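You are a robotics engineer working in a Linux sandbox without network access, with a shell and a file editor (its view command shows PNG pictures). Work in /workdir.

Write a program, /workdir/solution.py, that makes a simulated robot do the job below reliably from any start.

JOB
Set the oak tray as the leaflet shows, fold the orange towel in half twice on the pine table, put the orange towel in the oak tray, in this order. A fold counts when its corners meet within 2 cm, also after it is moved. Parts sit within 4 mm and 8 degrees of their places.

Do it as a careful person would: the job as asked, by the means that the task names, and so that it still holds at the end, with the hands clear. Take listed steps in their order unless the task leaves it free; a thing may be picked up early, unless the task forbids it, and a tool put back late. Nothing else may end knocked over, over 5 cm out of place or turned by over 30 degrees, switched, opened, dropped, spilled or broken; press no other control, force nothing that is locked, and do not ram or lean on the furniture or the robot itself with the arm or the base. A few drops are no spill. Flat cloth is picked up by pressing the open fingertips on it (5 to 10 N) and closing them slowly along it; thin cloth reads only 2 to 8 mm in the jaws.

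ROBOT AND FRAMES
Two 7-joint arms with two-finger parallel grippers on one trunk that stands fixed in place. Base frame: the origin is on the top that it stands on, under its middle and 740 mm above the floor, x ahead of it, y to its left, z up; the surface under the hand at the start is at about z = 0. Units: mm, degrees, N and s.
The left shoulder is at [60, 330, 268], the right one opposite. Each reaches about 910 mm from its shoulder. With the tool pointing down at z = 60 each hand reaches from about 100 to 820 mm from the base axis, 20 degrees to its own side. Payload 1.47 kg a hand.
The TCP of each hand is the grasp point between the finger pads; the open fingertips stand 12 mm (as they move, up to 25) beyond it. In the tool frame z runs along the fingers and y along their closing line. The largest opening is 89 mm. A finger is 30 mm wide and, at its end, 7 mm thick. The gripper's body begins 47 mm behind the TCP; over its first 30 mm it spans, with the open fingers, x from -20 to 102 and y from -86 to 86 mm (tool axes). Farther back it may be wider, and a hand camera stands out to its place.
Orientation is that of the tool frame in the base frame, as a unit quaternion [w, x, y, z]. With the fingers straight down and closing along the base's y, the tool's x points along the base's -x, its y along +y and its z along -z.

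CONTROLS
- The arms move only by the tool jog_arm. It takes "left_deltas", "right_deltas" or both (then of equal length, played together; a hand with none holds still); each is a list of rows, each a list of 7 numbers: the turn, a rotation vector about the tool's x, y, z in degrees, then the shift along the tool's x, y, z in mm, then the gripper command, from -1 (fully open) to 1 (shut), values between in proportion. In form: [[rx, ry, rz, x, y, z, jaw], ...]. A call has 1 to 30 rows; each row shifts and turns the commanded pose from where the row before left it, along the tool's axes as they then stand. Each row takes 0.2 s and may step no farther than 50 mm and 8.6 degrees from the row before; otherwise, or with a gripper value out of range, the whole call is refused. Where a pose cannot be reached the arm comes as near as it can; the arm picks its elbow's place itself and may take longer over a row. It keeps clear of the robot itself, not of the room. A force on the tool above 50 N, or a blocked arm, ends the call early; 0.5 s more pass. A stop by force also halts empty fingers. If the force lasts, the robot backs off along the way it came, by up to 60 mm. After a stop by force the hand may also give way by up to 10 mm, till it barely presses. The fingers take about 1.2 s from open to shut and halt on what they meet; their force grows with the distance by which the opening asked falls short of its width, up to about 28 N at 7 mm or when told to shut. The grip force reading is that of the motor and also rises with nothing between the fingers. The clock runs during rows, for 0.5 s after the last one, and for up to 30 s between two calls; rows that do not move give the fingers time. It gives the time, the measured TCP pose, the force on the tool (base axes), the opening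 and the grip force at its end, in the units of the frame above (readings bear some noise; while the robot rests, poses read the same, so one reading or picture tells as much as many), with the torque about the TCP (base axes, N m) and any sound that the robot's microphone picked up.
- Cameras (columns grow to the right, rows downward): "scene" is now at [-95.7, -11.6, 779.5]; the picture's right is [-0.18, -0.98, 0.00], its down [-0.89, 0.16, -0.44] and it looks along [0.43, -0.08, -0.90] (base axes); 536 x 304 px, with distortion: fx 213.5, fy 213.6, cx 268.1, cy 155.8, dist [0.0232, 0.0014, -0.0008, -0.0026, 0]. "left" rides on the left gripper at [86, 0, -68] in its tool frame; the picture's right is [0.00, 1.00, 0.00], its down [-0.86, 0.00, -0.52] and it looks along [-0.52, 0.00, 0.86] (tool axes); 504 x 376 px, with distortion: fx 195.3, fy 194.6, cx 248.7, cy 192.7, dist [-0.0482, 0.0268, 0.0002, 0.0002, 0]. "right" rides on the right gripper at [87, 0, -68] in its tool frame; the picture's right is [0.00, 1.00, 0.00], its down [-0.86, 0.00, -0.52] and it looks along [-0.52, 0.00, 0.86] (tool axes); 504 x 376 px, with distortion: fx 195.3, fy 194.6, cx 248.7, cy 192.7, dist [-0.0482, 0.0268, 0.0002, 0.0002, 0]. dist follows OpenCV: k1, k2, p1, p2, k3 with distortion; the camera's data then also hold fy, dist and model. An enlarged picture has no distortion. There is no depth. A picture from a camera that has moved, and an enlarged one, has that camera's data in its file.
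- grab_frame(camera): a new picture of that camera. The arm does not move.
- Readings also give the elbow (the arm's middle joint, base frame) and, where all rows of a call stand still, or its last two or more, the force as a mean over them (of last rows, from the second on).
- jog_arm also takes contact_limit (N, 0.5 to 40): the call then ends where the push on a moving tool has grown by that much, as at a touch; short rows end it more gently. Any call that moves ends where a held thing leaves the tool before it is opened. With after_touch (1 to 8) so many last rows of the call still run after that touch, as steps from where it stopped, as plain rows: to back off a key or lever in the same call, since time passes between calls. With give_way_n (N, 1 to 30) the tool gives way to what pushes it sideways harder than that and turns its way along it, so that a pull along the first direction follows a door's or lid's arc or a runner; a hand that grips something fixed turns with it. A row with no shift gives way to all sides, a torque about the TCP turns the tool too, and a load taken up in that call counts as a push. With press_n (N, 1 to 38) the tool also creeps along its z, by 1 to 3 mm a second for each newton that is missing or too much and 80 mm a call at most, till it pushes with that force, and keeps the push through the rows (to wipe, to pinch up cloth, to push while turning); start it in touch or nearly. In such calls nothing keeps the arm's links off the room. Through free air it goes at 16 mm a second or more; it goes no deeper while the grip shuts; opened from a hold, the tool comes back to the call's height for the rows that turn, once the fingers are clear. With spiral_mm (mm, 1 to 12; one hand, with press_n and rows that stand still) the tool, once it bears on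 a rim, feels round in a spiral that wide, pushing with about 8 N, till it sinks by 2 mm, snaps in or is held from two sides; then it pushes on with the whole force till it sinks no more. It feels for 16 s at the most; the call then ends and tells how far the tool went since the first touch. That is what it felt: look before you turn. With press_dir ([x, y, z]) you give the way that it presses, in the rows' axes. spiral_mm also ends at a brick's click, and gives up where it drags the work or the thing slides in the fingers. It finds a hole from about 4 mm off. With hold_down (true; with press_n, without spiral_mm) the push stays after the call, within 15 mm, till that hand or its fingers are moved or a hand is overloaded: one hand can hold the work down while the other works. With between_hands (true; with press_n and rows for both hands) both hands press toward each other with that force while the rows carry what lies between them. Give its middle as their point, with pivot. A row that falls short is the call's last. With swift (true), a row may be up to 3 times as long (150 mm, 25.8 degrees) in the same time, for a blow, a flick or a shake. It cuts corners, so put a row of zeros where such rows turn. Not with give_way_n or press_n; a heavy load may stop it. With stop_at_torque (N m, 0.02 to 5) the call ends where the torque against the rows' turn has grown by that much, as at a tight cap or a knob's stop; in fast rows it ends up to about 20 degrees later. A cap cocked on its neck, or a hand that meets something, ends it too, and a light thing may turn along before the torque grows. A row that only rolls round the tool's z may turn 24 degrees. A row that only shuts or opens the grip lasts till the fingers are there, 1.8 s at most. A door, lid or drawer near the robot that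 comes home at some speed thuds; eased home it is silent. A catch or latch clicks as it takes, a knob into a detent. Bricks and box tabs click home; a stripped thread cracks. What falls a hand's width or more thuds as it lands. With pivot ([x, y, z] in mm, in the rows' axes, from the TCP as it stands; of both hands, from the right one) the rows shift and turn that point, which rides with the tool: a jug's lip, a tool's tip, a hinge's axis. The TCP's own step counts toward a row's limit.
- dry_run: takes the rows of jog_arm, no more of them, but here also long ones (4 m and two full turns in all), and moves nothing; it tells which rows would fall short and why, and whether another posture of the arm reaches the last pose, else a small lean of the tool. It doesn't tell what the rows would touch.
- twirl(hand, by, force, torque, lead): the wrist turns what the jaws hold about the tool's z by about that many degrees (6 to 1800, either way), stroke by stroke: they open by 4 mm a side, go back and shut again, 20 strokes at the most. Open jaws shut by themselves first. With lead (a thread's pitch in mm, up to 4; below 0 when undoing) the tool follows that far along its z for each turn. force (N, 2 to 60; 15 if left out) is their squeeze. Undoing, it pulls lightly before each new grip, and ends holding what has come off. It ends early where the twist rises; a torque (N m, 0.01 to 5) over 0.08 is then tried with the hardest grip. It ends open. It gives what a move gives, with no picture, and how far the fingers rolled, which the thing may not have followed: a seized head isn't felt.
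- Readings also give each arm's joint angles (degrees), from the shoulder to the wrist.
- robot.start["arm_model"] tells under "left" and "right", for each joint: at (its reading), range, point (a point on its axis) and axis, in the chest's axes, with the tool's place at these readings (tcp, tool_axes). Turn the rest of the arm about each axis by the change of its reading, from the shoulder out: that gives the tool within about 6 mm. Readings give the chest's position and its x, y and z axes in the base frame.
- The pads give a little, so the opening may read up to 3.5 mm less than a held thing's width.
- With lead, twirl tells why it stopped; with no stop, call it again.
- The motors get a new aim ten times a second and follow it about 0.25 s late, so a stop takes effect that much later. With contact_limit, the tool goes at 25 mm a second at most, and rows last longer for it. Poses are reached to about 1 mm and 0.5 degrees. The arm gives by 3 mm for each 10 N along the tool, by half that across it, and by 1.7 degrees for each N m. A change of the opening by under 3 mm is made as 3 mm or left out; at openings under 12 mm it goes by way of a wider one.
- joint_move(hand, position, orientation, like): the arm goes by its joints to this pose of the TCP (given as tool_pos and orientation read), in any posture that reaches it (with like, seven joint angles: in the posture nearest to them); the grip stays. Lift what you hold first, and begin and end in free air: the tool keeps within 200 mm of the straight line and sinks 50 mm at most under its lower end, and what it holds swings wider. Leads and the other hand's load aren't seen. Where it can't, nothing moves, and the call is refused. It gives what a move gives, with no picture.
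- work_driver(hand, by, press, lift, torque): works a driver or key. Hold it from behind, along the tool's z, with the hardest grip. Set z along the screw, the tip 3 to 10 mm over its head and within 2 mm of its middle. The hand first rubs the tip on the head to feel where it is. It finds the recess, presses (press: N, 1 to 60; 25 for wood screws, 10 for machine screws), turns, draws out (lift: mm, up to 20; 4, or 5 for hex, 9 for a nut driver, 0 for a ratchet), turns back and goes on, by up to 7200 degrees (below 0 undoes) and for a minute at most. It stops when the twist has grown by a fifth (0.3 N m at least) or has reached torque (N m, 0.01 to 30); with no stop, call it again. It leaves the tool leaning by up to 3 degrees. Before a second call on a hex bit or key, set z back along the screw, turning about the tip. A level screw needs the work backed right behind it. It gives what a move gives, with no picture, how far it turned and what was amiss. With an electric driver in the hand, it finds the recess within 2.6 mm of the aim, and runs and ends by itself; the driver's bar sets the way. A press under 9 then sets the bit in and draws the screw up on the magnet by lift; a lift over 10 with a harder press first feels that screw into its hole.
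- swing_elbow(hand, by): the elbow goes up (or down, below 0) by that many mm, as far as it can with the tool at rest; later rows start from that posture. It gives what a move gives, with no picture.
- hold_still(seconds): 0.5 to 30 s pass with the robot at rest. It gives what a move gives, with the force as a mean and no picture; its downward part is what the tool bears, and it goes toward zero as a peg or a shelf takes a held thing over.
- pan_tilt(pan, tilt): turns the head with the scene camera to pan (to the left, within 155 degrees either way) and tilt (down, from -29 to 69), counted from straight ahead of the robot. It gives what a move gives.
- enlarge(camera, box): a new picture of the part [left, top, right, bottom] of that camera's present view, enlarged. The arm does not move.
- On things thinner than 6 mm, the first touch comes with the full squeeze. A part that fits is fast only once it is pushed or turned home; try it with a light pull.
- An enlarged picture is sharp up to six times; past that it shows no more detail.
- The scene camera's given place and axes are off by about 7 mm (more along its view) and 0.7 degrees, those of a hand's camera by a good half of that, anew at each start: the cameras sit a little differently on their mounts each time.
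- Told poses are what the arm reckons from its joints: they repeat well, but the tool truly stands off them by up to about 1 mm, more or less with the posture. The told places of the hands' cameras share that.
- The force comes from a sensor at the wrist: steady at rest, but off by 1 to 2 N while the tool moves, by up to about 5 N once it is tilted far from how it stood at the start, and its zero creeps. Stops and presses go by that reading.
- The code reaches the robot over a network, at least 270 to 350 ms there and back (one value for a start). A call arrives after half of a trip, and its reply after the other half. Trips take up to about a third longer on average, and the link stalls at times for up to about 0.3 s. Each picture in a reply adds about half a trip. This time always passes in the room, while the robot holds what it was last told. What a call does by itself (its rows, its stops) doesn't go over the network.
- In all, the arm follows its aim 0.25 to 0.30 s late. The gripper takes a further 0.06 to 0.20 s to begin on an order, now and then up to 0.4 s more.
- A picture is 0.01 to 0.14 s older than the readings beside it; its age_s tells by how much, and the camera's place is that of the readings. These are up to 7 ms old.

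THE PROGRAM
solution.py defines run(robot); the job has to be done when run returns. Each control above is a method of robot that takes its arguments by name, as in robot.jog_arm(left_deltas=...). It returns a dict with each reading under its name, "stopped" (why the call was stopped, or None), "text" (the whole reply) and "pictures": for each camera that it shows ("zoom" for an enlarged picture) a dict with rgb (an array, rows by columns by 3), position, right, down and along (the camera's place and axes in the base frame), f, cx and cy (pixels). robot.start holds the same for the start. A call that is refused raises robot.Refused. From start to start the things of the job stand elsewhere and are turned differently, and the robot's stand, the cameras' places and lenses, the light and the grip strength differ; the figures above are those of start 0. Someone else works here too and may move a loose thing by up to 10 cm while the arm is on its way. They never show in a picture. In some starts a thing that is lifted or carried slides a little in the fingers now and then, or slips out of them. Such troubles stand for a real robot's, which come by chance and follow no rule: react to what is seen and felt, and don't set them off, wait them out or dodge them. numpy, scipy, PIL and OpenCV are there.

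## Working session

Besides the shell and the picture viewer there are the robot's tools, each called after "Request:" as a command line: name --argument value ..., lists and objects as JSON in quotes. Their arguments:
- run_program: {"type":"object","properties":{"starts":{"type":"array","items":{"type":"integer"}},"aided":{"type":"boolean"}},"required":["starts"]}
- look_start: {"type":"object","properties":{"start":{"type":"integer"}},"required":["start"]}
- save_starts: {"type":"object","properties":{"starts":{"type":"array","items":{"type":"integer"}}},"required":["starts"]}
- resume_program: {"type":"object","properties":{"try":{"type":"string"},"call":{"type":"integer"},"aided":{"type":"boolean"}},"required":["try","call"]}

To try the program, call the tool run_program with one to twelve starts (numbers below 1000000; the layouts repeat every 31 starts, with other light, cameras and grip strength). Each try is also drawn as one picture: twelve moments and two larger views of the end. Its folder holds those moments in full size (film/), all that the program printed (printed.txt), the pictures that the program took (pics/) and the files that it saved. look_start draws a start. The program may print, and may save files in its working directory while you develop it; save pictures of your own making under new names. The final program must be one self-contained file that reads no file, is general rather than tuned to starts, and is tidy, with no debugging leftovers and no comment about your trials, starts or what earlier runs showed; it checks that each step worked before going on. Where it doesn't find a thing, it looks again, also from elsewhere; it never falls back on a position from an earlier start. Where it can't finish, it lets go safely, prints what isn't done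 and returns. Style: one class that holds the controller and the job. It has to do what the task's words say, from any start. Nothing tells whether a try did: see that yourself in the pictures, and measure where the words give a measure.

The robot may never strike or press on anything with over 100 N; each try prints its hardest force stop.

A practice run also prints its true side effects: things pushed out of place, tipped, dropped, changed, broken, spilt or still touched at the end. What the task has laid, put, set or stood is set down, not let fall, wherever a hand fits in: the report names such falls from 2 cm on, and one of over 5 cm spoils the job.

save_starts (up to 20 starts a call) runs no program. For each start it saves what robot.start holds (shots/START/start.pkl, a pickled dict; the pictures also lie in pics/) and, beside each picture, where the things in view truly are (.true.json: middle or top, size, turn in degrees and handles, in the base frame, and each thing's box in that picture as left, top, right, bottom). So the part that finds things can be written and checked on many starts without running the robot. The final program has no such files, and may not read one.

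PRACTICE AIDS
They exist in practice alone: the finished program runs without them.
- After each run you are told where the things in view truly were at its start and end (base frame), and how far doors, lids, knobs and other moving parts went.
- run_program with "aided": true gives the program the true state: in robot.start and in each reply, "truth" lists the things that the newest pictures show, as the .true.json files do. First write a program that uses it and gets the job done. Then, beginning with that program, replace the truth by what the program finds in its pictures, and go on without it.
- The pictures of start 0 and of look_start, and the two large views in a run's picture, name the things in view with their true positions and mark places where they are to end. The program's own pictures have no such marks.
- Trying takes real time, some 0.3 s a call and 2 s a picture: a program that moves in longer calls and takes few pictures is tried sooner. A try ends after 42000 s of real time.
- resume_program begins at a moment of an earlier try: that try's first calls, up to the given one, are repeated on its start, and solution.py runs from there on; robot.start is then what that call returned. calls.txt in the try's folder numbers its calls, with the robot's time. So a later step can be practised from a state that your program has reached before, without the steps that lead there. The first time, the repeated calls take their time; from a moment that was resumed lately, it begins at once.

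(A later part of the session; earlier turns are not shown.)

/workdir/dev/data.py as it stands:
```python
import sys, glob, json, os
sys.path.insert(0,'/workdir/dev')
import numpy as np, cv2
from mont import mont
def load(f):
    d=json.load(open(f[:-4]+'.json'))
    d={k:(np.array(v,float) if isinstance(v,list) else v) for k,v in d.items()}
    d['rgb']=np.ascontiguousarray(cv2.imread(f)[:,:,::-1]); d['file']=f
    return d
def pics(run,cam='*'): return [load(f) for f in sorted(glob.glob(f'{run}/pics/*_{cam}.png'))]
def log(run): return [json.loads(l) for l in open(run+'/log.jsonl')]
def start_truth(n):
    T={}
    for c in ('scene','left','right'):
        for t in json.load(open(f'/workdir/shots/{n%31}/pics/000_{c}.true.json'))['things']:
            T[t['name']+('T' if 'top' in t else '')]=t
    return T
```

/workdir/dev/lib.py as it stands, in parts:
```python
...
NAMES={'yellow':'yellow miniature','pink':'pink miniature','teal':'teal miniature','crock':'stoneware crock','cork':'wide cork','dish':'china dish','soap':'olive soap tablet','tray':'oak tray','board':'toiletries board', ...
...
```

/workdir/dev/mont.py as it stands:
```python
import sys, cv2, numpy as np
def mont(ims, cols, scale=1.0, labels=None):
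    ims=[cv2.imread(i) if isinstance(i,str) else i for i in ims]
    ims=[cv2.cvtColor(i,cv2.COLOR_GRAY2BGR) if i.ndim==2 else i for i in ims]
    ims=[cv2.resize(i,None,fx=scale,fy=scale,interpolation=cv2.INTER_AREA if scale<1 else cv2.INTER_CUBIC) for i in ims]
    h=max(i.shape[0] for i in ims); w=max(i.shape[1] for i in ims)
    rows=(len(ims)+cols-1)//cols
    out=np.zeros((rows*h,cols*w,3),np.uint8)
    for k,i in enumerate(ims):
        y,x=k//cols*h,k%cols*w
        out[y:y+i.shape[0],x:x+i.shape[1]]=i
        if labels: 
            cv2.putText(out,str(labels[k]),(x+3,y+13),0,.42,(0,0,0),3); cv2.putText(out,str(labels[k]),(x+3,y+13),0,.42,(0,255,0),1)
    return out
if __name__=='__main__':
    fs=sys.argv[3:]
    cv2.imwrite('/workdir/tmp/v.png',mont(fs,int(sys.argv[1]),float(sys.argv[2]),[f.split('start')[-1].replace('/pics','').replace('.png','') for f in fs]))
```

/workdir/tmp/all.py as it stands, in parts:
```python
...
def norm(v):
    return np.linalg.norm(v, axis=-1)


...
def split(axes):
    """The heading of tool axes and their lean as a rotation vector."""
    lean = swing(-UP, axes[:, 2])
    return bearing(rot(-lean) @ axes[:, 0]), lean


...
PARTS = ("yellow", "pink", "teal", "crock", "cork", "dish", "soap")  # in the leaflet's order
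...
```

```bash
cd /workdir; cat src/3_arm.py; cat src/2_cloth.py
```

```text
# ---------------------------------------------------------------- arm kinematics

class Arm:
    """One arm's kinematics, worked out for many postures (rows of joint angles) at once."""

    def __init__(self, hand, model):
        self.hand = hand
        self.zero, self.range, self.points, self.axes, self.tcp = (
            np.array(model[key], float) for key in ("at", "range", "point", "axis", "tcp"))
        self.range[3, 0] = 23  # the controller stretches the elbow no farther
        self.comfort = self.range.copy()  # keeps the upper arm off the trunk and the wrist off its singularity
        self.comfort[[0, 1, 5], [0, 1, 0]] = -15, 66 if hand == "right" else 52, 3
        self.tool_axes = np.array(model["tool_axes"]).T
        self.leaflet = np.array([[0.0, 0.0, -1e4]])

    def forward(self, postures):
        turn, shift, points, axes = np.eye(3)[None].repeat(len(postures), 0), SHOULDER[self.hand] * UP, [], []
        for point, axis, change in zip(self.points, self.axes, (postures - self.zero).T):
            points.append(turn @ point + shift)
            axes.append(turn @ axis)
            turn = turn @ rot(change[:, None] * axis)
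            shift = points[-1] - turn @ point
        return turn @ self.tcp + shift, turn @ self.tool_axes, np.stack(points, 1), np.stack(axes, 1)

    def reach(self, postures, pose, rounds):
        """The least joint changes toward a pose, as the robot's own controller makes them, and what is left."""
        postures = postures.copy()
        for _ in range(rounds):
            tcp, tool, points, axes = self.forward(postures)
            miss = np.c_[pose[0] - tcp, rotvec(pose[1] @ tool.transpose(0, 2, 1))]
            rates = np.concatenate([np.radians(np.cross(axes, tcp[:, None] - points)), axes], 2)
            damped = rates.transpose(0, 2, 1) @ rates + 1e-3 * np.eye(6)
            step = (rates @ np.linalg.solve(damped, miss[..., None]))[..., 0]
            postures += step / np.maximum(1, abs(step).max(1, keepdims=True) / 25)
        return postures, abs(miss).max(1)

    def postures(self, pose):
        out = bearing(pose[0] - SHOULDER[self.hand])
        roll = SIDE[self.hand] * wrap(out - split(pose[1])[0])
        seeds = np.array([[first, second, 0.8 * wrap(SIDE[self.hand] * out - first), 100, fifth, 50, roll - fifth]
                          for first in range(10, 171, 10) for second in (-85, -35, 40) for fifth in (-80, 0, 80)])
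        found, miss = self.reach(seeds, pose, 16)
        found = wrap(found[miss < 0.5])
        found = found[(found[:, 0] > 0) & (self.margin(found) > 0)]
        return found[np.unique(np.round(found / 4), axis=0, return_index=True)[1]]

    def room(self, postures):
        """The least margin to the leaflet or the table."""
        tcp, tool, points, axes = self.forward(postures)
        along, inward = SIDE[self.hand] * axes[:, 2], SIDE[self.hand] * axes[:, 1]
        sheet = (self.leaflet - points[0, 0]).T
        a, b, c = along @ sheet, inward @ sheet, np.cross(along, inward) @ sheet
        upper_arm = np.sqrt((a - a.clip(0, 290)) ** 2 + (b - b.clip(0, 85)) ** 2 + c ** 2).min(1) - 62
        links = np.stack([points[:, 3], points[:, [3, 5]].mean(1), points[:, 5], points[:, 6] - 97 * tool[:, :, 2]], 1)
        forearm = norm(links[:, :, None] - self.leaflet).min((1, 2)) - 75
        wrist = norm((tcp - 130 * tool[:, :, 2])[:, None] - self.leaflet).min(1) - 50
        return np.min([upper_arm, forearm, wrist, links[..., 2].min(1) - 140], 0)

    def margin(self, postures):
        """The least margin to a joint's stop, which counts heavily once it is used up, or to the end of its comfort.

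        The right arm, which reaches across, has little margin once its elbow is no longer free to swing outward.
        """
        hard, soft = (np.minimum(postures - low, high - postures).min(1)
                      for low, high in (self.range.T, self.comfort.T))
        if self.hand == "right":
            soft = np.minimum(soft, np.maximum(36 - postures[:, 1], 0.5))
        return np.minimum(10 * (hard - 1), soft)

    def rehearse(self, postures, poses):
        """The least room, and the least margin to a joint's stop, on the way through the poses from each posture."""
        margins, used_up = [], np.minimum(self.margin(postures), 0)
        for pose in poses:
            postures, miss = self.reach(postures, pose, 3)
            margins.append([self.room(postures), np.where(miss > 3, -miss - 20, self.margin(postures) - used_up)])
        return np.min(margins, 0)


def coordinates(hand, pose, roll=0.0):
    """A pose as position, heading and lean, the heading unwound to where the wrist can roll."""
    heading, lean = split(pose[1])
    middle = bearing(pose[0] - SHOULDER[hand]) - SIDE[hand] * roll
    return np.r_[pose[0], middle + wrap(heading - middle), lean]


def tracks(starts, paths, step, turn):
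    """Each hand's path cut into small steps, the hands passing their waypoints together."""
    rows = {hand: [starts[hand]] for hand in paths}
    for goals in zip(*paths.values()):
        ends = {hand: coordinates(hand, goal) for hand, goal in zip(paths, goals)}
        gaps = [ends[hand] - rows[hand][-1] for hand in paths]
        count = int(max(max(norm(gap[:3]) / step, (abs(gap[3]) + norm(gap[4:])) / turn) for gap in gaps)) + 1
        for hand in paths:
            rows[hand] += list(np.linspace(rows[hand][-1], ends[hand], count + 1)[1:])
    return {hand: [(row[:3], rot(row[4:]) @ attitude(row[3])) for row in rows[hand]] for hand in paths}


def cloth_patch(redness, share):
    """The largest patch that is redder than wood, cut off at a share of its own redness: its mask and its border."""
    level, mask, border = 0.52, np.zeros(redness.shape, bool), np.zeros((1, 2), np.int32)
    for _ in range(2):
        loops = cv2.findContours(cv2.morphologyEx(np.uint8(redness > level), cv2.MORPH_OPEN, np.ones((3, 3))),
                                 cv2.RETR_EXTERNAL, cv2.CHAIN_APPROX_NONE)[0]
        if loops:
            border = max(loops, key=cv2.contourArea)[:, 0]
            mask = cv2.fillPoly(np.zeros(redness.shape, np.uint8), [border], 1) > 0
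            level = share * np.median(redness[mask])
    return mask, border


class Outline:
    """The border of the towel on a level, where all views that show a spot agree on its colour."""
    SPOTS = np.stack(np.meshgrid(np.arange(250, 800, 1.5), np.arange(-560, 660, 1.5), 0.0, indexing="ij"), -1)[:, :, 0]

    def __init__(self, views, height, allowed, share=0.54):
        pixels = [view.project(self.SPOTS + height * UP) for view in views]
        seen = np.array([sample(view.clear, px) for view, px in zip(views, pixels)]) > 0
        redness = np.where(seen, [sample(view.redness(), px) for view, px in zip(views, pixels)], 9).min(0)
        mask, border = cloth_patch(redness * (seen.any(0) & allowed), share)
        self.inside, self.area = self.SPOTS[::3, ::3][mask[::3, ::3]], 1.5 ** 2 * mask.sum()
        if self.area < 4000:
            raise Setback("the towel is not to be seen")
        loop = gaussian_filter1d(self.SPOTS[border[:, 1], border[:, 0]], 1.2, axis=0, mode="wrap")
        self.points = along_loop(loop, int(norm(np.roll(loop, 1, 0) - loop).sum() / 2) + 1)[0]
        self.middle = (self.points.min(0) + self.points.max(0)) / 2

    def tips(self):
        """The corners, sharpest first: each one's point, the direction into the cloth, and its angle."""
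        back, ahead = (unit(np.roll(self.points, shift, 0) - self.points) for shift in (14, -14))
        angles = np.where(np.cross(ahead, back)[:, 2] > 0, angle_between(ahead, back), 180)
        sharp = np.flatnonzero((angles < 135) & (angles == minimum_filter1d(angles, 25, mode="wrap")))
        return [(self.points[i], bearing(ahead[i] + back[i]), angles[i]) for i in sharp[np.argsort(angles[sharp])]]

    def frame(self, along):
        """The pose and half sizes of the rectangle round the cloth, its x axis the long side nearest to `along`."""
        middle, sides, angle = cv2.minAreaRect(np.float32(self.points[:, :2]))
        angle = along + wrap(angle + 90 * (sides[1] > sides[0]) - along, 180)
        return (at(middle, 0), rot(UP * angle)), np.array([max(sides), min(sides)]) / 2

    def tip_near(self, point, widest=135):
        tips = [tip for tip in self.tips() if tip[2] < widest and norm(tip[0] - point) < 100]
        return min(tips, key=lambda tip: norm(tip[0] - point), default=(point, 0, 180))

    def corner(self, along, *signs):
        """The tip nearest to that corner of the frame whose x and y have these signs."""
        pose, half = self.frame(along)
        return self.tip_near(placed(pose, at(half * signs, 0)))

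    def crossing(self, axis, level):
        """Where a line of constant x (axis 0) or y (axis 1) enters and leaves the cloth."""
        along = self.points[np.argsort(abs(self.points[:, axis] - level))[:36], 1 - axis]
        return np.percentile(along, [25, 75])


def seam(views, tip, end):
    """How clearly the shadow of an edge runs over the cloth, from a tip toward another one."""
    ways = np.array([toward(angle) for angle in bearing(end - tip) + np.arange(-12, 12, 0.25)])
    points, scores = tip + 7 * UP + np.arange(140, 290, 3)[:, None] * ways[:, None], []
    for view in views:
        pixels = view.project(points)
        light = sample(view.lab, pixels)[..., 0]
        dark = (np.minimum(light[:-8], light[8:]) - light[4:-4]).clip(0, 2) * sample(view.clear, pixels)[4:-4]
        scores.append(cv2.dilate(dark, np.ones((5, 1))).mean(1).max())
    return max(scores)


def stagger(view, corner, along):
    """How far the folded towel's top layer ends short of those under it, by the shadow at its edge.

    The view is from above the towel's end, whose edge runs at `along` toward the corners.
    """
    spots = np.stack(np.meshgrid(np.arange(-24, -10), np.arange(-20, 60, 0.5), 22, indexing="ij"), -1)[:, :, 0]
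    pixels = view.project(placed((corner, rot(UP * along)), spots))
    red, light = (gaussian_filter1d(sample(image, pixels).mean(0), 2, order=1)
                  for image in (view.redness(), view.lab[..., 0]))
    end = red[:80].argmax()
    return light[end + 10:end + 70].argmax() / 2 + 6.7


def far_edge(views):
    """The x at which all views show the table's top to end."""
    spots = np.stack(np.meshgrid(np.arange(600, 900), np.arange(-450, 400, 10), 0.0, indexing="ij"), -1)[:, :, 0]
    steps, seen = 0, 20
    for view in views:
        near, far = (view.project(spots + side * AHEAD) for side in (-2.5, 2.5))
        step = norm(sample(view.lab, near) - sample(view.lab, far))
        clear = sample(view.clear, near) & sample(view.clear, far)
        steps, seen = steps + (clear * step / (step + 15)).sum(1), seen + clear.sum(1)
    return spots[(steps / seen).argmax(), 0, 0] + 2


def hanging_patch(view):
    """The pixels of the cloth that hangs into a view from above, with its paler rims."""
    redness = view.redness() * view.clear
    labels = cv2.connectedComponents(np.uint8(redness > 0.38))[1]
    return np.argwhere(np.isin(labels, labels[3][minimum_filter1d(redness[3], 5) > 0.5]))[:, ::-1]


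def lowest_corner(views):
    """The lowest point of a hanging cloth, where the lines of sight to it meet; None if a view doesn't show it."""
    eyes, crossers = [], []
    for view in views:
        pixels = hanging_patch(view)
        if len(pixels) < 150:
            return None
        rays = view.sight(pixels) @ view.pose[1].T
        slopes = rays[:, 2] / np.maximum(rays @ unit(at(view.pose[1][:, 2], 0)), 0.05)
        ray = unit(rays[slopes < slopes.min() + 0.008].mean(0))
        eyes.append(view.pose[0])
        crossers.append(np.eye(3) - np.outer(ray, ray))
    return np.linalg.lstsq(np.concatenate(crossers), np.concatenate([c @ e for c, e in zip(crossers, eyes)]))[0]
```

```bash
cd /workdir; cat src/6_towel.py
```

```text
    # ------------------------------------------------------------ handling the towel

    def lane(self):
        """The y from which the table is free for the towel, to the left of the tray."""
        return placed(self.where["tray"], SHAPES["tray"].points)[:, 1].max() + 62

    def look_down(self, hand, middle, z):
        """Two views of a spot, from opposite sides and from as nearly above it as the arm gets."""
        out = bearing(at(middle, 0) - SHOULDER[hand]) / 2
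        headings = sorted((out - 80, out + 80), key=lambda heading: abs(heading - self.here(hand)[3]))
        self.rise(hand, 150)
        self.opening[hand] = FULL_OPEN
        for over in np.linspace(at(middle, z), [530, -330 * SIDE[hand], 300], 7):
            path = [(over + 0.1 * z * toward(heading), attitude(heading)) for heading in headings]
            if self.plan(hand, path)[0] > 2:
                break
        self.ready(hand, path)
        views = [self.look(hand)]
        self.move(hand, path[1])
        return views + [self.look(hand)]

    def see_towel(self):
        """The outline of the towel on the table, seen from above its middle."""
        self.park("right")
        lane = self.lane()
        for middle in ((565, lane + 195, 0), (520, lane + 80, 0), (520, lane + 380, 0)):
            with contextlib.suppress(Setback):
                for _ in range(2):
                    over = np.clip(middle, [430, lane + 60, 0], [620, 450, 0])
                    outline = Outline(self.look_down("left", over, 300), 4, self.bare_table())
                    self.cloth, middle = outline.inside, outline.middle
                    if norm(middle - over) < 110:
                        break
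                return outline
        self.in_tray = True
        raise Setback("the towel is not on the table")

    def pinch(self, spots, width, then):
        """Presses the open fingertips on the cloth at each hand's point and heading, gathers it and lifts a little."""
        poses = {}
        for hand, (point, heading) in spots.items():
            self.rise(hand, 100)
            self.opening[hand] = width
            leaning = [spot(point, attitude(heading, lean, heading), 0) for lean in (0, 12, -12, 24, -24)]
            paths = [[raised(pose, 90), pose, raised(pose, 90), *then[hand]] for pose in leaning]
            path = max(paths, key=lambda path: min(self.plan(hand, path)[0], 6))
            self.ready(hand, path)
            poses[hand] = path[1]
        self.follow({hand: [raised(pose, spots[hand][0][2] + 5)] for hand, pose in poses.items()}, step=30)
        rows = [[0] * 6 + [jaw] for jaw in [self.jaw(hand)] * 5 + np.linspace(self.jaw(hand), 1, 7).tolist()]
        self.call("jog_arm", **{hand + "_deltas": rows for hand in spots}, press_n=6)
        self.grip(spots, 0)
        self.follow({hand: [raised(pose, 25)] for hand, pose in poses.items()}, step=15)
        if min(map(self.width, spots)) < 1:
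            raise Setback("the jaws did not get the towel")

    def sweep(self, hand, y, heading, stops):
        """A path of the fingertips by x, height and lean; the right hand, which reaches across, leans more."""
        share, lean_to = (1, 33) if hand == "right" else (0.75, 0)
        return [spot([x, y], attitude(heading * SIDE[hand], share * lean, lean_to), z) for x, z, lean in stops]

    def over_edge(self, hand, y, heading, drop, end):
        """The way out over the table's far edge with a hanging cloth, down, and back, which draws it out flat."""
        stops = (-90, drop + 50, 45), (34, drop + 30, 54), (36, 50, 54), (-50, 22, 45)
        return self.sweep(hand, y, heading, [(self.edge + x, z, lean) for x, z, lean in stops] + [(end, 10, 22)])

    def pull_taut(self, pose):
        """Moves the left hand toward a pose till the cloth between the hands is taut. Gives its fingertips' y."""
        self.move("left", pose, contact_limit=3.5)
        return placed(self.pose("left"), 25 * UP)[1]

    def leave(self, hands, width, onward=-12):
        """Lets go of a cloth and goes on a little along x, the way that it was drawn."""
        self.grip(hands, width)
        paths = {}
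        for hand in hands:
            position, axes = self.pose(hand)
            outward = -6 * SIDE[hand] * (len(hands) - 1)
            shifts = [onward, outward, 18], [20 * (position[0] < 500), 0, 130]
            paths[hand] = [(position + shift, axes) for shift in shifts]
        self.follow(paths)

    def put_towel_down(self):
        """Lays down what the hands hold of the towel, so that the held corners stand out, and lets go."""
        holding = [hand for hand in SIDE if self.opening[hand] == 0 and self.width(hand) > 1]
        for hand in SIDE:
            if hand not in holding and self.opening[hand] < FULL_OPEN:
                with contextlib.suppress(Setback):
                    self.leave([hand], max(self.opening[hand], 50))
                    self.opening[hand] = FULL_OPEN
                    self.park(hand)
        if not holding:
            return
        tips = {hand: placed(self.pose(hand), 25 * UP) for hand in holding}
        height = max(300, *(tip[2] for tip in tips.values()))
        lanes = {"right": self.lane() + 70, "left": max(self.lane() + 200, 250)}
        if len(holding) == 2:
            lanes = {"right": self.lane(), "left": self.lane() + min(norm(tips["left"] - tips["right"]), 420)}
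        for end in (450, 500, 550) if any(tip[2] > 60 or tip[0] > self.edge - 70 for tip in tips.values()) else ():
            stops = (620, height, 42), (end + 70, 112, 32), (end, 12, 25)
            paths = {hand: self.sweep(hand, lanes[hand], 70, stops) for hand in holding}
            with contextlib.suppress(Setback):
                for hand, path in paths.items():
                    self.ready(hand, [raised(self.pose(hand), 30), *path], sway=60)
                self.follow(paths, step=30)
                break
        with contextlib.suppress(Setback):
            self.leave(holding, 50)

    # ------------------------------------------------------------ spreading the towel

    def best_tip(self, outline):
        """The corner to lift by: a sharp one toward the near right that lies free and has not been missed before."""
        def drawback(tip):
            point, _, angle = tip
            cramped = min(SHAPES[name].distance(self.where[name], at(point, 4)) for name in ("tray", "board")) < 25
            misses = sum(norm(point - missed) < 30 for missed in self.missed)
            at_edge = point[0] > self.edge - 25
            return abs(angle - 70) + 0.5 * point @ toward(30) + 150 * (misses + cramped + 2 * at_edge)

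        return min(outline.tips() or [(outline.middle, 0, 0)], key=drawback)

    def see_tail(self, near):
        """The lowest corner of the hanging towel, if the right hand sees it from the side."""
        views = []
        for aside in (70, -35):
            position = at(near + aside * SIDEWAYS[:, 1] - 150 * SIDEWAYS[:, 2], max(near[2], 150))
            self.move("right", (position, SIDEWAYS))
            views.append(self.look("right"))
            for name in ("tray", "board", "pink"):
                views[-1].hide(placed(self.where[name], SHAPES[name].points))
        return lowest_corner(views)

    def catch_tail(self, top, heading):
        """Brings the hanging towel's lowest corner before the right hand, which takes it. Gives the hands' distance."""
        near = at(top - [15, 50, 0], 150)
        self.opening["right"] = FULL_OPEN
        before = at(near - 150 * SIDEWAYS[:, 2], 190)
        self.ready("right", [(before, SIDEWAYS), (near, SIDEWAYS), self.diagonal(0)["right"][0]])
        for attempt in range(14):
            tail, held = self.see_tail(near), placed(self.pose("left"), 20 * UP)
            tail = at(held, 260) if tail is None else tail
            if norm((tail - held)[:2]) > 140 or tail[2] < 90:
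                continue
            sink = min(tail[2] - 160, top[2] - 370) * (tail[2] > 205)
            side = wrap(bearing(tail - held) + 75)
            turn = np.clip(heading + np.clip(side, -25, 25) - side, -185, 10) - heading
            turn *= abs(turn) > 25 and norm((tail - held)[:2]) > 30 and attempt < 8
            if sink > 10 or turn:
                top, heading = top - sink * UP, heading + turn
                self.move("left", (top, attitude(heading, 35, -20)), step=25)
                self.call("hold_still", seconds=1)
                tail = at(held, -sink) + rot(UP * turn) @ (tail - at(held, 0))
            elif norm(tail - near) < 10 + 2 * attempt:
                catch = tail + 6 * UP - 14 * SIDEWAYS[:, 2]
                self.move("right", (catch - 70 * SIDEWAYS[:, 2], SIDEWAYS), (catch, SIDEWAYS), step=25)
                self.grip(["right"], 0)
                if self.width("right") > 1:
                    return norm(held - tail)
                self.grip(["right"], FULL_OPEN)
                self.move("right", (catch - 100 * SIDEWAYS[:, 2], SIDEWAYS))
            near = tail
        raise Setback("the jaws did not get the hanging corner")

    def diagonal(self, span):
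        """The way to lay the towel down by its diagonal: slantwise, so that the other corners trail behind."""
        stops = (440, 320, 33), (420, 240, 33), (450, 188, 33), (620, 112, 38), (700, 25, 42)
        return {hand: self.sweep(hand, min(self.lane(), 0) + 0.95 * apart, 70, stops[:1])
                + self.sweep(hand, self.lane() + apart, 70, stops[1:])
                for hand, apart in (("left", span), ("right", 0))}

    def take_diagonal(self, outline):
        """Lifts the towel by a corner and catches the opposite one, which hangs lowest. Gives their distance."""
        heading = -105
        top = np.array([535, max(self.lane() + 60, 40), 610]), attitude(heading, 35, -20)
        point, inward, _ = self.best_tip(outline)
        self.missed.append(point)
        self.pinch({"left": (point + 3 * len(self.missed) * toward(inward), inward)}, 46,
                   {"left": [top, *self.diagonal(450)["left"]]})
        self.missed.clear()
        self.move("left", raised(self.pose("left"), 190), top, step=40)
        span = self.catch_tail(top[0], heading)
        if span < TOWEL[0]:
            raise Setback("the hands do not hold opposite corners")
        return span

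    def lay_diagonal(self, span):
        """Lays the towel down, folded along its diagonal. The right hand keeps its corner."""
        paths = self.diagonal(span)
        self.follow({hand: path[:1] for hand, path in paths.items()}, step=35)
        self.ready("right", paths["right"] + self.over_edge("right", self.lane(), 45, 280, 450), sway=50)
        self.ready("left", paths["left"], sway=50)
        self.follow({hand: path[1:] for hand, path in paths.items()}, step=25)
        self.move("left", raised(self.pose("left"), -15))
        self.grip(["left"], 50)
        position, axes = self.pose("left")
        self.move("left", (position + [0, 25, 30], axes), (position + [0, 25, 110], axes))

    def take_long_edge(self, span):
        """The left hand takes the corner that shares a long edge with the right's, and both draw the towel out.

        That opens the towel only if the flap with this corner lies on top of the other one. If not, the towel
        is left as it lies, with its other side outward.
        """
        wanted, held, opposite, released = (np.array([x, self.lane() + share * span, 0])
                                            for x, share in ((500, 0.67), (700, 0), (520, 0.3), (715, 1)))
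        views = self.look_down("left", [530, wanted[1]], 230)
        outline = Outline(views, 4, self.bare_table())
        point, inward, angle = outline.tip_near(wanted, 112)
        wrong_edge = seam(views, outline.tip_near(opposite)[0], outline.tip_near(released)[0])
        if angle > 112 or wrong_edge > seam(views, point, held) + 0.1:
            self.inside_out = not self.inside_out
            self.leave(["right"], 50)
            raise Setback("the towel's next corner does not lie on top")
        self.draw_flat({"left": (point, inward)})

    def draw_flat(self, corners):
        """Takes up the corners, pulls the long edge between the hands taut and draws the towel out flat."""
        def way(hand, apart):
            return self.over_edge(hand, self.lane() + apart, 45, 280, 445)

        self.pinch(corners, 46, {"left": way("left", 390), "right": way("right", 0)})
        self.follow({hand: [raised(self.pose(hand), 70), way(hand, apart)[0]]
                     for hand, apart in (("left", 330), ("right", 0))}, step=35)
        self.ready("right", way("right", 0), sway=60)
        apart = self.pull_taut(way("left", 425)[0]) - 8 - self.lane()
        if not -65 < apart - TOWEL[0] < 15:
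            raise Setback("the hands do not hold the ends of a long edge")
        if self.inside_out:
            self.turn_over(apart)
        else:
            self.follow({"left": way("left", apart), "right": way("right", 0)}, step=25)
            self.leave(SIDE, 45)

    def turn_over(self, span):
        """Lays the towel, which hangs by a long edge, down away from the robot: that brings its other side up."""
        stops = (440, 330, 33), (410, 295, 33), (460, 230, 33), (620, 112, 38), (705, 12, 42)
        self.follow({hand: self.sweep(hand, self.lane() + apart, 70, stops)
                     for hand, apart in (("left", span), ("right", 0))}, step=25)
        self.inside_out = False
        self.leave(SIDE, 45, 12)

    def spread(self):
        """Gets the towel to lie open and flat, and gives its outline."""
        smoothed = False
        while self.lifts_left:
            outline = self.see_towel()
            tips = [outline.corner(90, *signs) for signs in ((-1, 1), (1, 1), (1, -1), (-1, -1))]
            sides = [norm(tips[i][0] - tips[i - 3][0]) - TOWEL[i % 2] for i in range(4)]
            square, share = [62 < tip[2] < 116 for tip in tips], outline.area / np.prod(TOWEL)
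            if share > 0.92 and all(square) and -28 < min(sides[0] + 12, *sides[1:]) <= max(sides) < 15:
                return outline
            self.lifts_left -= 1
            smoothed = not smoothed and share > 0.75 and all(square[:2]) and -45 < sides[0] < 5
            with self.attempt(self.put_towel_down):
                if smoothed:
                    self.draw_flat({"right": tips[0][:2], "left": tips[1][:2]})
                else:
                    span = self.take_diagonal(outline)
                    self.lay_diagonal(span)
                    self.take_long_edge(span)
        raise Setback("the towel does not lie flat")

    # ------------------------------------------------------------ folding the towel and putting it in the tray

    def fold_lengthwise(self, outline):
        """Lifts the flat towel by the middles of its short edges, so that it folds, and draws it onto the table.

        Gives the places of its left and right corners, which trail behind and end just over the table's far edge.
        """
        overhang, trail = {"left": 24, "right": 19}, {"left": 120.5, "right": 119}

        def way(hand, y):
            return self.over_edge(hand, y, 90, 130, self.edge + overhang[hand] - trail[hand])

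        middles = {hand: (outline.corner(90, -side, 1)[0] + outline.corner(90, -side, -1)[0]) / 2
                   for hand, side in SIDE.items()}
        along = bearing(middles["left"] - middles["right"])
        ends = {hand: outline.points[norm(outline.points - middles[hand]).argmin()] + 15 * side * toward(along)
                for hand, side in SIDE.items()}
        y = {"right": max(40, self.lane() - 34)}
        y["left"] = y["right"] + norm(ends["left"] - ends["right"]) - 4
        self.pinch({hand: (ends[hand], along + 180 * (hand == "left")) for hand in SIDE}, 50,
                   {hand: way(hand, y[hand]) for hand in SIDE})
        self.follow({hand: [raised(self.pose(hand), 70), way(hand, y[hand])[0]] for hand in SIDE}, step=25)
        y["left"] = self.pull_taut(way("left", y["left"] + 45)[0]) - 5
        self.follow({hand: way(hand, y[hand]) for hand in SIDE}, step=25)
        self.leave(SIDE, 40)
        self.park("right")
        middle = (y["left"] + y["right"]) / 2
        strip = Outline(self.look_down("left", [self.edge - 120, middle], 300), 8, self.bare_table())
        seen = strip.crossing(0, self.edge - 28)
        widths = [self.edge + overhang[hand] - strip.crossing(1, middle - 140 * side)[0] for hand, side in SIDE.items()]
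        off = abs(seen - middle - np.array([-1, 1]) * (TOWEL[0] / 2 + 2)).max()
        if off > 16 or not 120 < min(widths) <= max(widths) < 148:
            raise Setback("the corners of the first fold do not meet")
        middle += 0.6 * (seen.mean() - middle)
        return [np.array([self.edge + overhang[hand], middle - side * 198, 0]) for hand, side in SIDE.items()]

    def corner_way(self, hand, corner, out=0):
        """The way to corners that overhang the table, on which one finger comes under them from the side."""
        side = SIDE[hand]
        axes = outstretched(16, 42 * side)
        origin = np.array([self.edge + 20 + out, corner[1], 0]) - 25 * axes[:, 2]
        cloud = placed((origin + 36 * side * LEFT, axes), hand_cloud(84))
        gap = SHAPES["tray"].distance(self.where["tray"], cloud).min()
        stops = (-70, -30, 138), (0, 0, 63), (0, 25, -6), (0, 44, -6)
        return [(origin + [x + max(0, 2 - gap), side * y, z], axes) for x, y, z in stops]

    def take_corners(self, hand, corner, layers, then):
        """Takes a stack of overhanging corners by its faces, so that they stay together."""
        self.opening[hand] = 84
        self.ready(hand, self.corner_way(hand, corner) + then, least=-3)
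        for out in (0, 4, 8):
            _, over, *under = self.corner_way(hand, corner, out)
            self.move(hand, over)
            if not self.move(hand, *under, contact_limit=6):
                break
        self.grip_on_the_way(hand, 40, [0, -8 * SIDE[hand], 29])
        position, axes = self.pose(hand)
        self.move(hand, (position - 8 * AHEAD, axes), step=6)
        self.grip([hand], 0)
        self.check_hold(hand, layers)

    def check_hold(self, hand, layers):
        if self.width(hand) < 1.85 * layers:
            raise Setback("the jaws do not hold all the corners")

    def fold_across(self, start, goal):
        """Turns the strip's left corners over onto its right ones, like a page.

        They go low at first, so that the whole end tips over, and then in a taut arc, so that it doesn't drag.
        """
        turn = [spot([self.edge + x, goal[1] + share * (start[1] - goal[1]) + y], outstretched(*angles), z)
                for x, share, y, z, *angles in self.PAGE_TURN]
        self.take_corners("left", start, 2, turn)
        self.move("left", *turn[:-2], step=20)
        self.grip_on_the_way("left", 36, [0, -12, 0])
        self.move("left", *turn[-2:], step=15)

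    def see_packet(self, expected):
        """Checks the size of the twice folded towel, and gives the place of its four corners."""
        self.park("right")
        views = self.look_down("left", [self.edge - 120, expected[1] + 115], 220)
        packet = Outline(views, 12, self.bare_table())
        self.cloth, ends = packet.inside, packet.crossing(0, self.edge - 24)
        size = np.ptp(ends), expected[0] - packet.crossing(1, ends[0] + 50)[0]
        if abs(size - np.divide(TOWEL, 2)).max() > 20:
            raise Setback("the corners of the second fold do not meet")
        corner = np.array([expected[0], ends[0] - 2, 0])
        if stagger(min(views, key=lambda view: view.pose[0][1]), corner, 0) > 18.4 + self.refolds / 2:
            self.inside_out, self.refolds = True, self.refolds + 1
            raise Setback("the corners lie too far apart with this side of the towel outward")
        return corner

    def bay_ways(self):
        """The ways to lay the hanging towel into the tray's bay, toward either end of it, and to back out."""
        tray = self.where["tray"]
        stops = (215, 305), (230, 235), (165, 185), (70, 108), (20, 51), (0, 23)
        for lean, along in itertools.product((28, 20, 12), bearing(tray[1][:, 0]) + np.array([180, 0])):
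            end = placed(tray, BAY_MIDDLE) + rot(UP * along) @ [52, -68, 0]
            way = [spot(end - back * toward(along - 63), carrying(along, lean if z < 120 else 28), z)
                   for back, z in stops]
            if self.clearance(np.concatenate([placed(pose, hand_cloud(30)) for pose in way[-2:]])) > 4:
                position, axes = way[-1]
                out = [(position - back * axes[:, 2] + z * UP, axes) for back, z in ((32, 0), (37, 45))]
                yield way + out + [(at(position, 190), attitude(split(axes)[0]))]

    def lay_in_tray(self, corner):
        """Carries the folded towel by all four corners and lays it in the tray's bay."""
        lift = [spot([self.edge + x, corner[1] + y], carrying(0, lean), z)
                for x, y, z, lean in ((-10, 42, 75, 35), (-70, 75, 185, 25), (-140, 100, 305, 20))]
        self.park("left")
        self.take_corners("right", corner, 4, lift)
        self.move("right", *lift, step=25)
        self.cloth = np.zeros((0, 3))
        way = max(self.bay_ways(), key=lambda way: min(self.plan("right", way, 60)[0], 4), default=None)
        if way is None:
            raise Setback("there is no room in the tray")
        self.check_hold("right", 4)
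        self.in_tray = True
        self.ready("right", way, sway=60, least=-10)
        self.move("right", *way[1:-3], step=20)
        self.grip(["right"], 30)
        self.move("right", *way[-3:], step=15)

    def see_bay(self):
        """The outline of what lies of the towel in and on the tray."""
        self.park("left")
        views = self.look_down("right", placed(self.where["tray"], BAY_MIDDLE), 200)
        return Outline(views, 22, SHAPES["tray"].distance(self.where["tray"], Outline.SPOTS + 4 * UP) < 40, 0.72)

    def out_of_tray(self):
        """Brings the towel back from the tray to the table."""
        tray, self.in_tray = self.where["tray"], False
        off = within(tray, self.see_bay().inside.mean(0)) - BAY_MIDDLE
        middle = placed(tray, BAY_MIDDLE + np.clip(off, [-45, -60, 0], [20, 60, 0]))
        heading = wrap(bearing(tray[1][:, 0]) - 45, 180) + 45
        path = [spot(middle, attitude(heading), 290), self.sweep("right", self.lane() + 60, 80, [(560, 290, 25)])[0]]
        self.pinch({"right": (at(middle, 21), heading)}, 70, {"right": path})
        self.move("right", *path, step=25)
        self.put_towel_down()

    def check_bay(self):
        """Checks that the towel lies in the bay, no larger than it is with its corners together."""
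        outline = self.see_bay()
        pose, half = outline.frame(0)
        off = within(self.where["tray"], pose[0]) - BAY_MIDDLE
        excess = 2 * half - np.divide(TOWEL, 2)
        self.folded = -18 < excess[0] < 12 and -14 < excess[1] < 8 and outline.area > 0.21 * np.prod(TOWEL)
        if not self.folded:
            raise Setback("the fold has not held")
        if abs(off[0]) > 25 or abs(off[1]) > 38:
            raise Setback("the towel does not lie inside the bay")

    def stow_towel(self):
        """Spreads the towel, folds it twice and lays it in the tray."""
        self.folded = False
        if self.in_tray:
            self.out_of_tray()
        if len(self.set) < len(PARTS):
            self.set_tray()
        left, right = self.fold_lengthwise(self.spread())
        self.fold_across(left, right)
        self.check_tray()
        corner, self.folded = self.see_packet(right), True
        self.lay_in_tray(corner)
        self.check_bay()
        self.stowed = True
```

```bash
cd /workdir; cat > tmp/s3.py <<'E'
exec(open("dev/lib.py").read())
import os
for d in sorted(glob.glob('runs/*')):
    if not os.path.exists(d+'/log.jsonl'): continue
    try: L=log(d)
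    except Exception as e: continue
    for i,r in enumerate(L):
        if 'left the tool' in str(r.get('stopped')) or 'left the tool' in str(r.get('text','')):
            h='left' if 'left hand' in str(r.get('stopped')) else 'right'
            prev=[q for q in L[:i] if h+'_width' in q][-1]
            p=np.array(r[h+'_tool_pos']); w=prev[h+'_width']
            if w<14: print(d[5:],r['n'],h,'cloth',w,p.round()); continue
            best=None
            for q in L[i+1:i+25]:
                for t in q.get('truth',[]):
                    if t['name'] in [NAMES[k] for k in PARTS]:
                        before=[u for z in L[:i] for u in z.get('truth',[]) if u['name']==t['name']]
                        mv=norm(np.array(before[-1]['centre'])-t['centre']) if before else 0
                        dd=norm((np.array(t['centre'])-p)[:2])-50*(mv>1)
                        if best is None or dd<best[0]: best=dd,t
                if best and best[0]<0: break
            t=best[1] if best else {}
            print(d[5:],r['n'],h,round(w),p.round(),'->',t.get('name'),t.get('centre'),t.get('tilt'))
E
python3 tmp/s3.py
```

```text
Traceback (most recent call last):
  File "/workdir/tmp/s3.py", line 12, in <module>
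    if w<14: print(d[5:],r['n'],h,'cloth',w,p.round()); continue
                         ~^^^^^
KeyError: 'n'
```

View /workdir/runs/103_start4992/film.png

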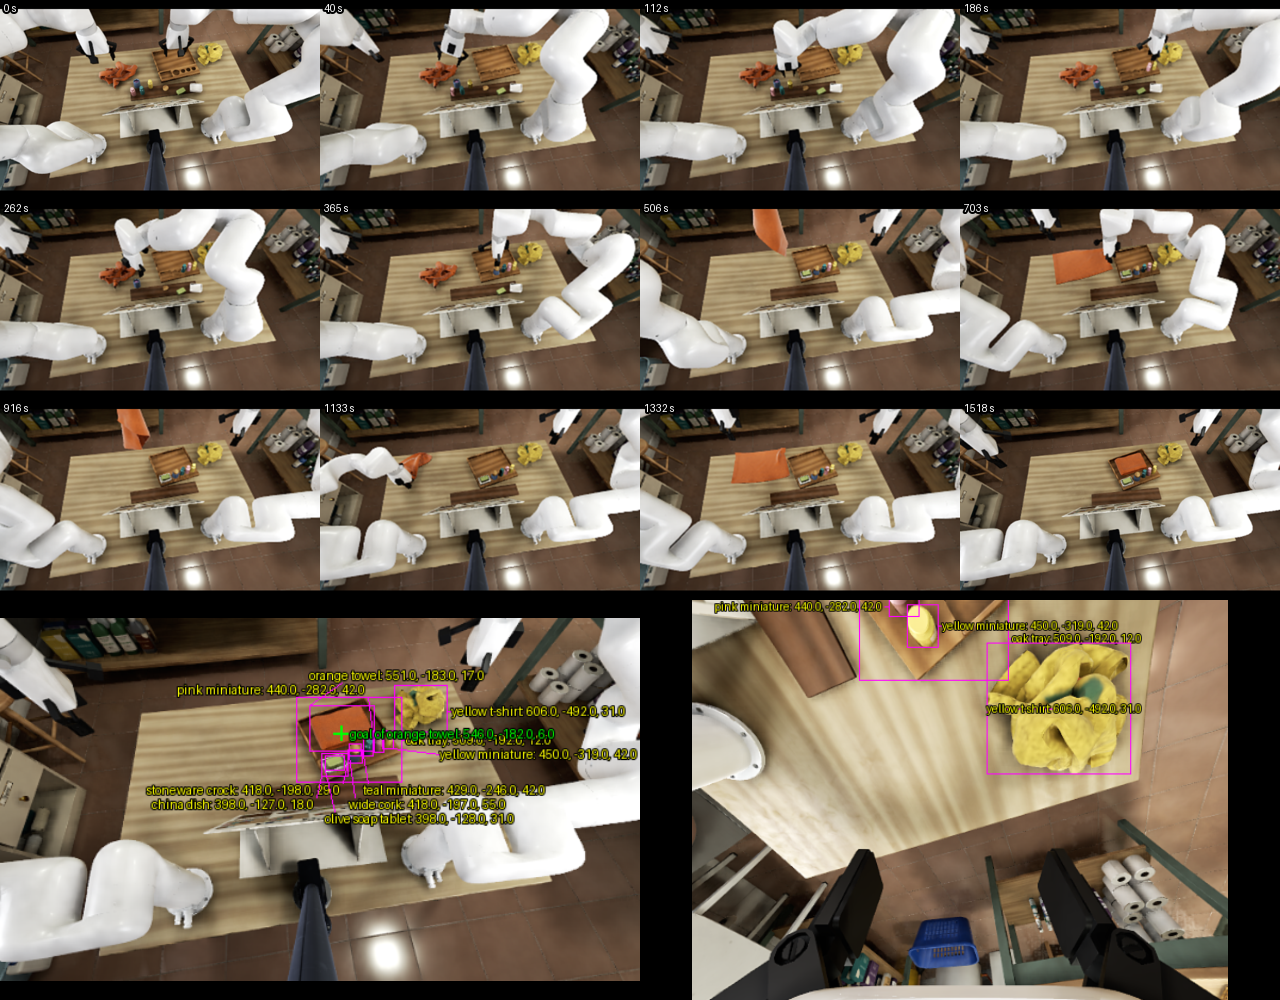

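```bash
cd /workdir; sed -i "s/for d in sorted(glob.glob('runs\/\*')):/for d in sorted(glob.glob('runs\/*'))[30:]:/; s/r\['n'\]/r.get('n')/g" tmp/s3.py; python3 tmp/s3.py | cut -c1-130; python3 - <<'E'
import cv2,glob,numpy as np
fs=sorted(glob.glob('/workdir/runs/103_start4992/film/*.png'))
ims=[cv2.imread(f) for f in fs]; print(ims[0].shape)
h,w=ims[0].shape[:2]
c=[cv2.putText(cv2.resize(i[int(h*.1):int(h*.62),int(w*.35):int(w*.75)],(400,290),interpolation=cv2.INTER_CUBIC),f.split('/')[-1],(5,15),0,.5,(0,255,0),1) for i,f in zip(ims,fs)]
cv2.imwrite('/workdir/tmp/v.png',np.vstack([np.hstack(c[k:k+4]) for k in (0,4,8)]))
E
```

```text
018_start4 None left cloth 0.7 [625. 362.  86.]
020_start26 None left cloth 1.2 [493. 326.  80.]
028_start13 None right 63 [441.  76.  30.] -> pink miniature [420.0, 94.0, 14.0] 90
028_start5 None left 41 [489. 156.  98.] -> pink miniature [365.0, 159.0, 44.0] 0
031_start57 136 right 46 [ 358. -142.  150.] -> stoneware crock [322.0, -134.0, 31.0] 0
034_start57 59 right 29 [368.  13. 150.] -> pink miniature [439.0, 22.0, 139.0] 0
035_start57 119 right 37 [ 513. -141.  151.] -> wide cork [447.0, -129.0, 11.0] 0
036_start12 192 right 54 [ 330. -267.  142.] -> china dish [319.0, -288.0, 18.0] 7
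037_start22 137 right 46 [382. -79. 125.] -> stoneware crock [341.0, -39.0, 31.0] 0
038_start5 202 right 44 [386. -33. 145.] -> stoneware crock [349.0, -33.0, 31.0] 0
038_start5 219 right 46 [397. -36. 145.] -> stoneware crock [353.0, -28.0, 31.0] 0
039_start12 161 right 29 [525.  18. 154.] -> pink miniature [506.0, -57.0, 42.0] 0
039_start19 258 right 34 [ 382. -156.  136.] -> olive soap tablet [402.0, -136.0, 15.0] 16
039_start25 210 right 34 [586. -96. 110.] -> stoneware crock [603.0, -104.0, 36.0] 59
041_start18 118 left cloth 2.3 [667.  77. 284.]
042_start3 180 left cloth 2.0 [627. 346. 356.]
042_start4 164 left cloth 1.7 [627. 394. 357.]
043_start16 258 right cloth 2.5 [419. -37. 347.]
043_start2 246 left cloth 0.0 [414. -42.  49.]
043_start2 261 left cloth 0.0 [413. -43.  47.]
043_start29 443 left cloth 3.6 [532. 144. 429.]
043_start29 512 left 46 [441. 126.  26.] -> stoneware crock [354.0, 2.0, 31.0] 0
043_start3 186 left cloth 2.3 [536.  43. 591.]
043_start3 305 left cloth 3.2 [614. 282. 324.]
043_start4 216 left 46 [438.  16.  25.] -> stoneware crock [371.0, -28.0, 31.0] 0
059_start2 43 right cloth 1.3 [ 470. -295.  199.]
070_start2 16 left 14 [593.  42.  38.] -> None None None
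073_start32 541 left cloth 1.5 [636. 360. 356.]
073_start34 351 left cloth 3.1 [605. 284. 298.]
073_start36 630 left cloth 1.5 [625. 377. 331.]
073_start44 188 right cloth 1.1 [458. -50. 295.]
073_start44 451 left cloth 1.1 [635. 353. 357.]
073_start44 671 left 46 [609. -48.  29.] -> stoneware crock [581.0, -128.0, 29.0] 0
073_start48 402 left cloth 1.6 [635. 447. 356.]
073_start51 170 left cloth 1.6 [637. 436. 356.]
073_start60 487 left cloth 1.6 [636. 411. 356.]
081_start101 167 left cloth 0.0 [527. 347.  47.]
081_start101 300 right 44 [428.  37.  24.] -> stoneware crock [354.0, -26.0, 31.0] 0
081_start115 260 left 46 [433.  45.  24.] -> teal miniature [345.0, 42.0, 44.0] 0
081_start116 304 left 46 [438. -48.  26.] -> teal miniature [345.0, -9.0, 44.0] 0
081_start116 603 right cloth 1.5 [638. -55. 355.]
081_start120 57 right 29 [ 612. -243.  114.] -> teal miniature [563.0, -158.0, 42.0] 0
081_start120 513 right cloth 1.2 [542.  42. 245.]
081_start93 130 left 46 [414.  80.  25.] -> teal miniature [370.0, -17.0, 44.0] 0
081_start93 167 left cloth 0.0 [529. 236.  48.]
081_start94 453 right cloth 1.1 [686.  -8.  50.]
088_start310 113 right 29 [382.  57. 177.] -> pink miniature [379.0, 66.0, 44.0] 0
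088_start335 144 right 29 [392.  75. 179.] -> teal miniature [384.0, 85.0, 44.0] 0
094_start623 351 left 46 [451.  99.  25.] -> china dish [514.0, -154.0, 18.0] 0
094_start629 240 right 54 [ 340. -356.  148.] -> china dish [342.0, -357.0, 20.0] 0
094_start631 174 right 36 [581. -98. 116.] -> wide cork [582.0, -97.0, 58.0] 11
094_start634 343 right 45 [442.  44.  25.] -> yellow miniature [448.0, -97.0, 42.0] 0
094_start635 327 right 45 [431.  -6.  24.] -> yellow miniature [472.0, -111.0, 42.0] 0
095_start632 285 right 54 [ 435. -202.  153.] -> china dish [391.0, -200.0, 29.0] 20
095_start640 240 right 34 [ 438. -153.  147.] -> olive soap tablet [371.0, -146.0, 25.0] 90
095_start640 280 right 34 [484.  13. 147.] -> olive soap tablet [437.0, 47.0, 11.0] 0
102_start626 519 right cloth 2.5 [616.  28. 324.]
102_start630 332 right cloth 1.7 [429. -19. 347.]
102_start640 83 right 29 [390. 102. 177.] -> teal miniature [354.0, 74.0, 44.0] 0
102_start648 325 left cloth 2.0 [522. 134. 323.]
(400, 640, 3)
```

View /workdir/tmp/v.png

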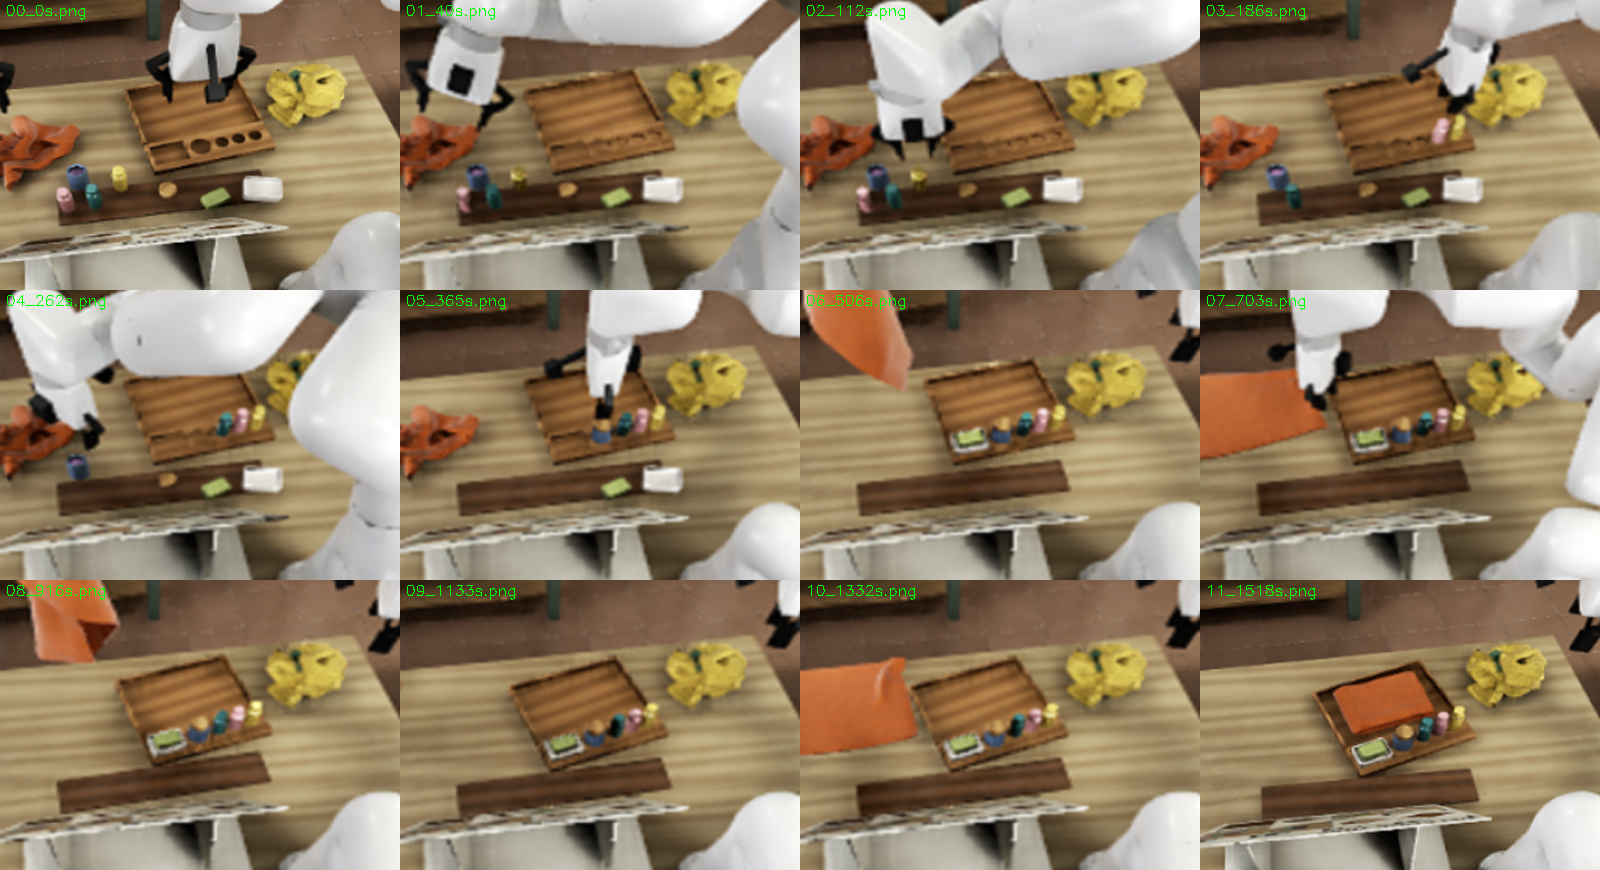

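```bash
cd /workdir; cat > dev/ut.py <<'E'
# ut.py RUN T0 T1 : list pictures of an unaided run by time
import sys,glob,json
d='runs/'+sys.argv[1]
calls=[l.split() for l in open(d+'/calls.txt')]
fs=[f for f in sorted(glob.glob(d+'/pics/*.png'),key=lambda f:int(f.split('/')[-1].split('_')[0])) if not f.split('/')[-1].startswith('000_')]
pc=[c for c in calls if c[3] in('grab_frame','enlarge')]
for c,f in zip(pc,fs):
    if float(sys.argv[2])<=float(c[1])<=float(sys.argv[3]):
        if len(sys.argv)>4: print(f)
        else: print(c[0],c[1],f.split('/')[-1][:-4],[round(x) for x in json.load(open(f[:-3]+'json'))['position']],end=' | ')
E
python3 dev/ut.py 103_start4992 690 900; python3 dev/mont.py 4 0.75 $(python3 dev/ut.py 103_start4992 690 900 f | head -16)
```

```text
348 693.5 391_left [569, 82, 367] | 350 699.0 393_left [601, 309, 367] | 364 737.7 408_left [570, 84, 368] | 366 743.1 411_left [600, 309, 367] | 377 766.3 422_left [570, 82, 366] | 379 772.0 424_left [600, 310, 367] | 391 801.6 437_left [570, 84, 368] | 393 807.0 439_left [601, 309, 368] | 405 839.5 452_right [557, -184, 252] | 407 841.5 454_right [454, -164, 253] | 409 843.6 456_right [549, -195, 252] | 411 845.6 458_right [446, -176, 252] | 424 871.1 472_left [546, 198, 298] | 426 876.7 474_left [553, 412, 298] | 433 889.7 481_left [600, 309, 368] | 435 895.5 483_left [570, 83, 367] | 
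```

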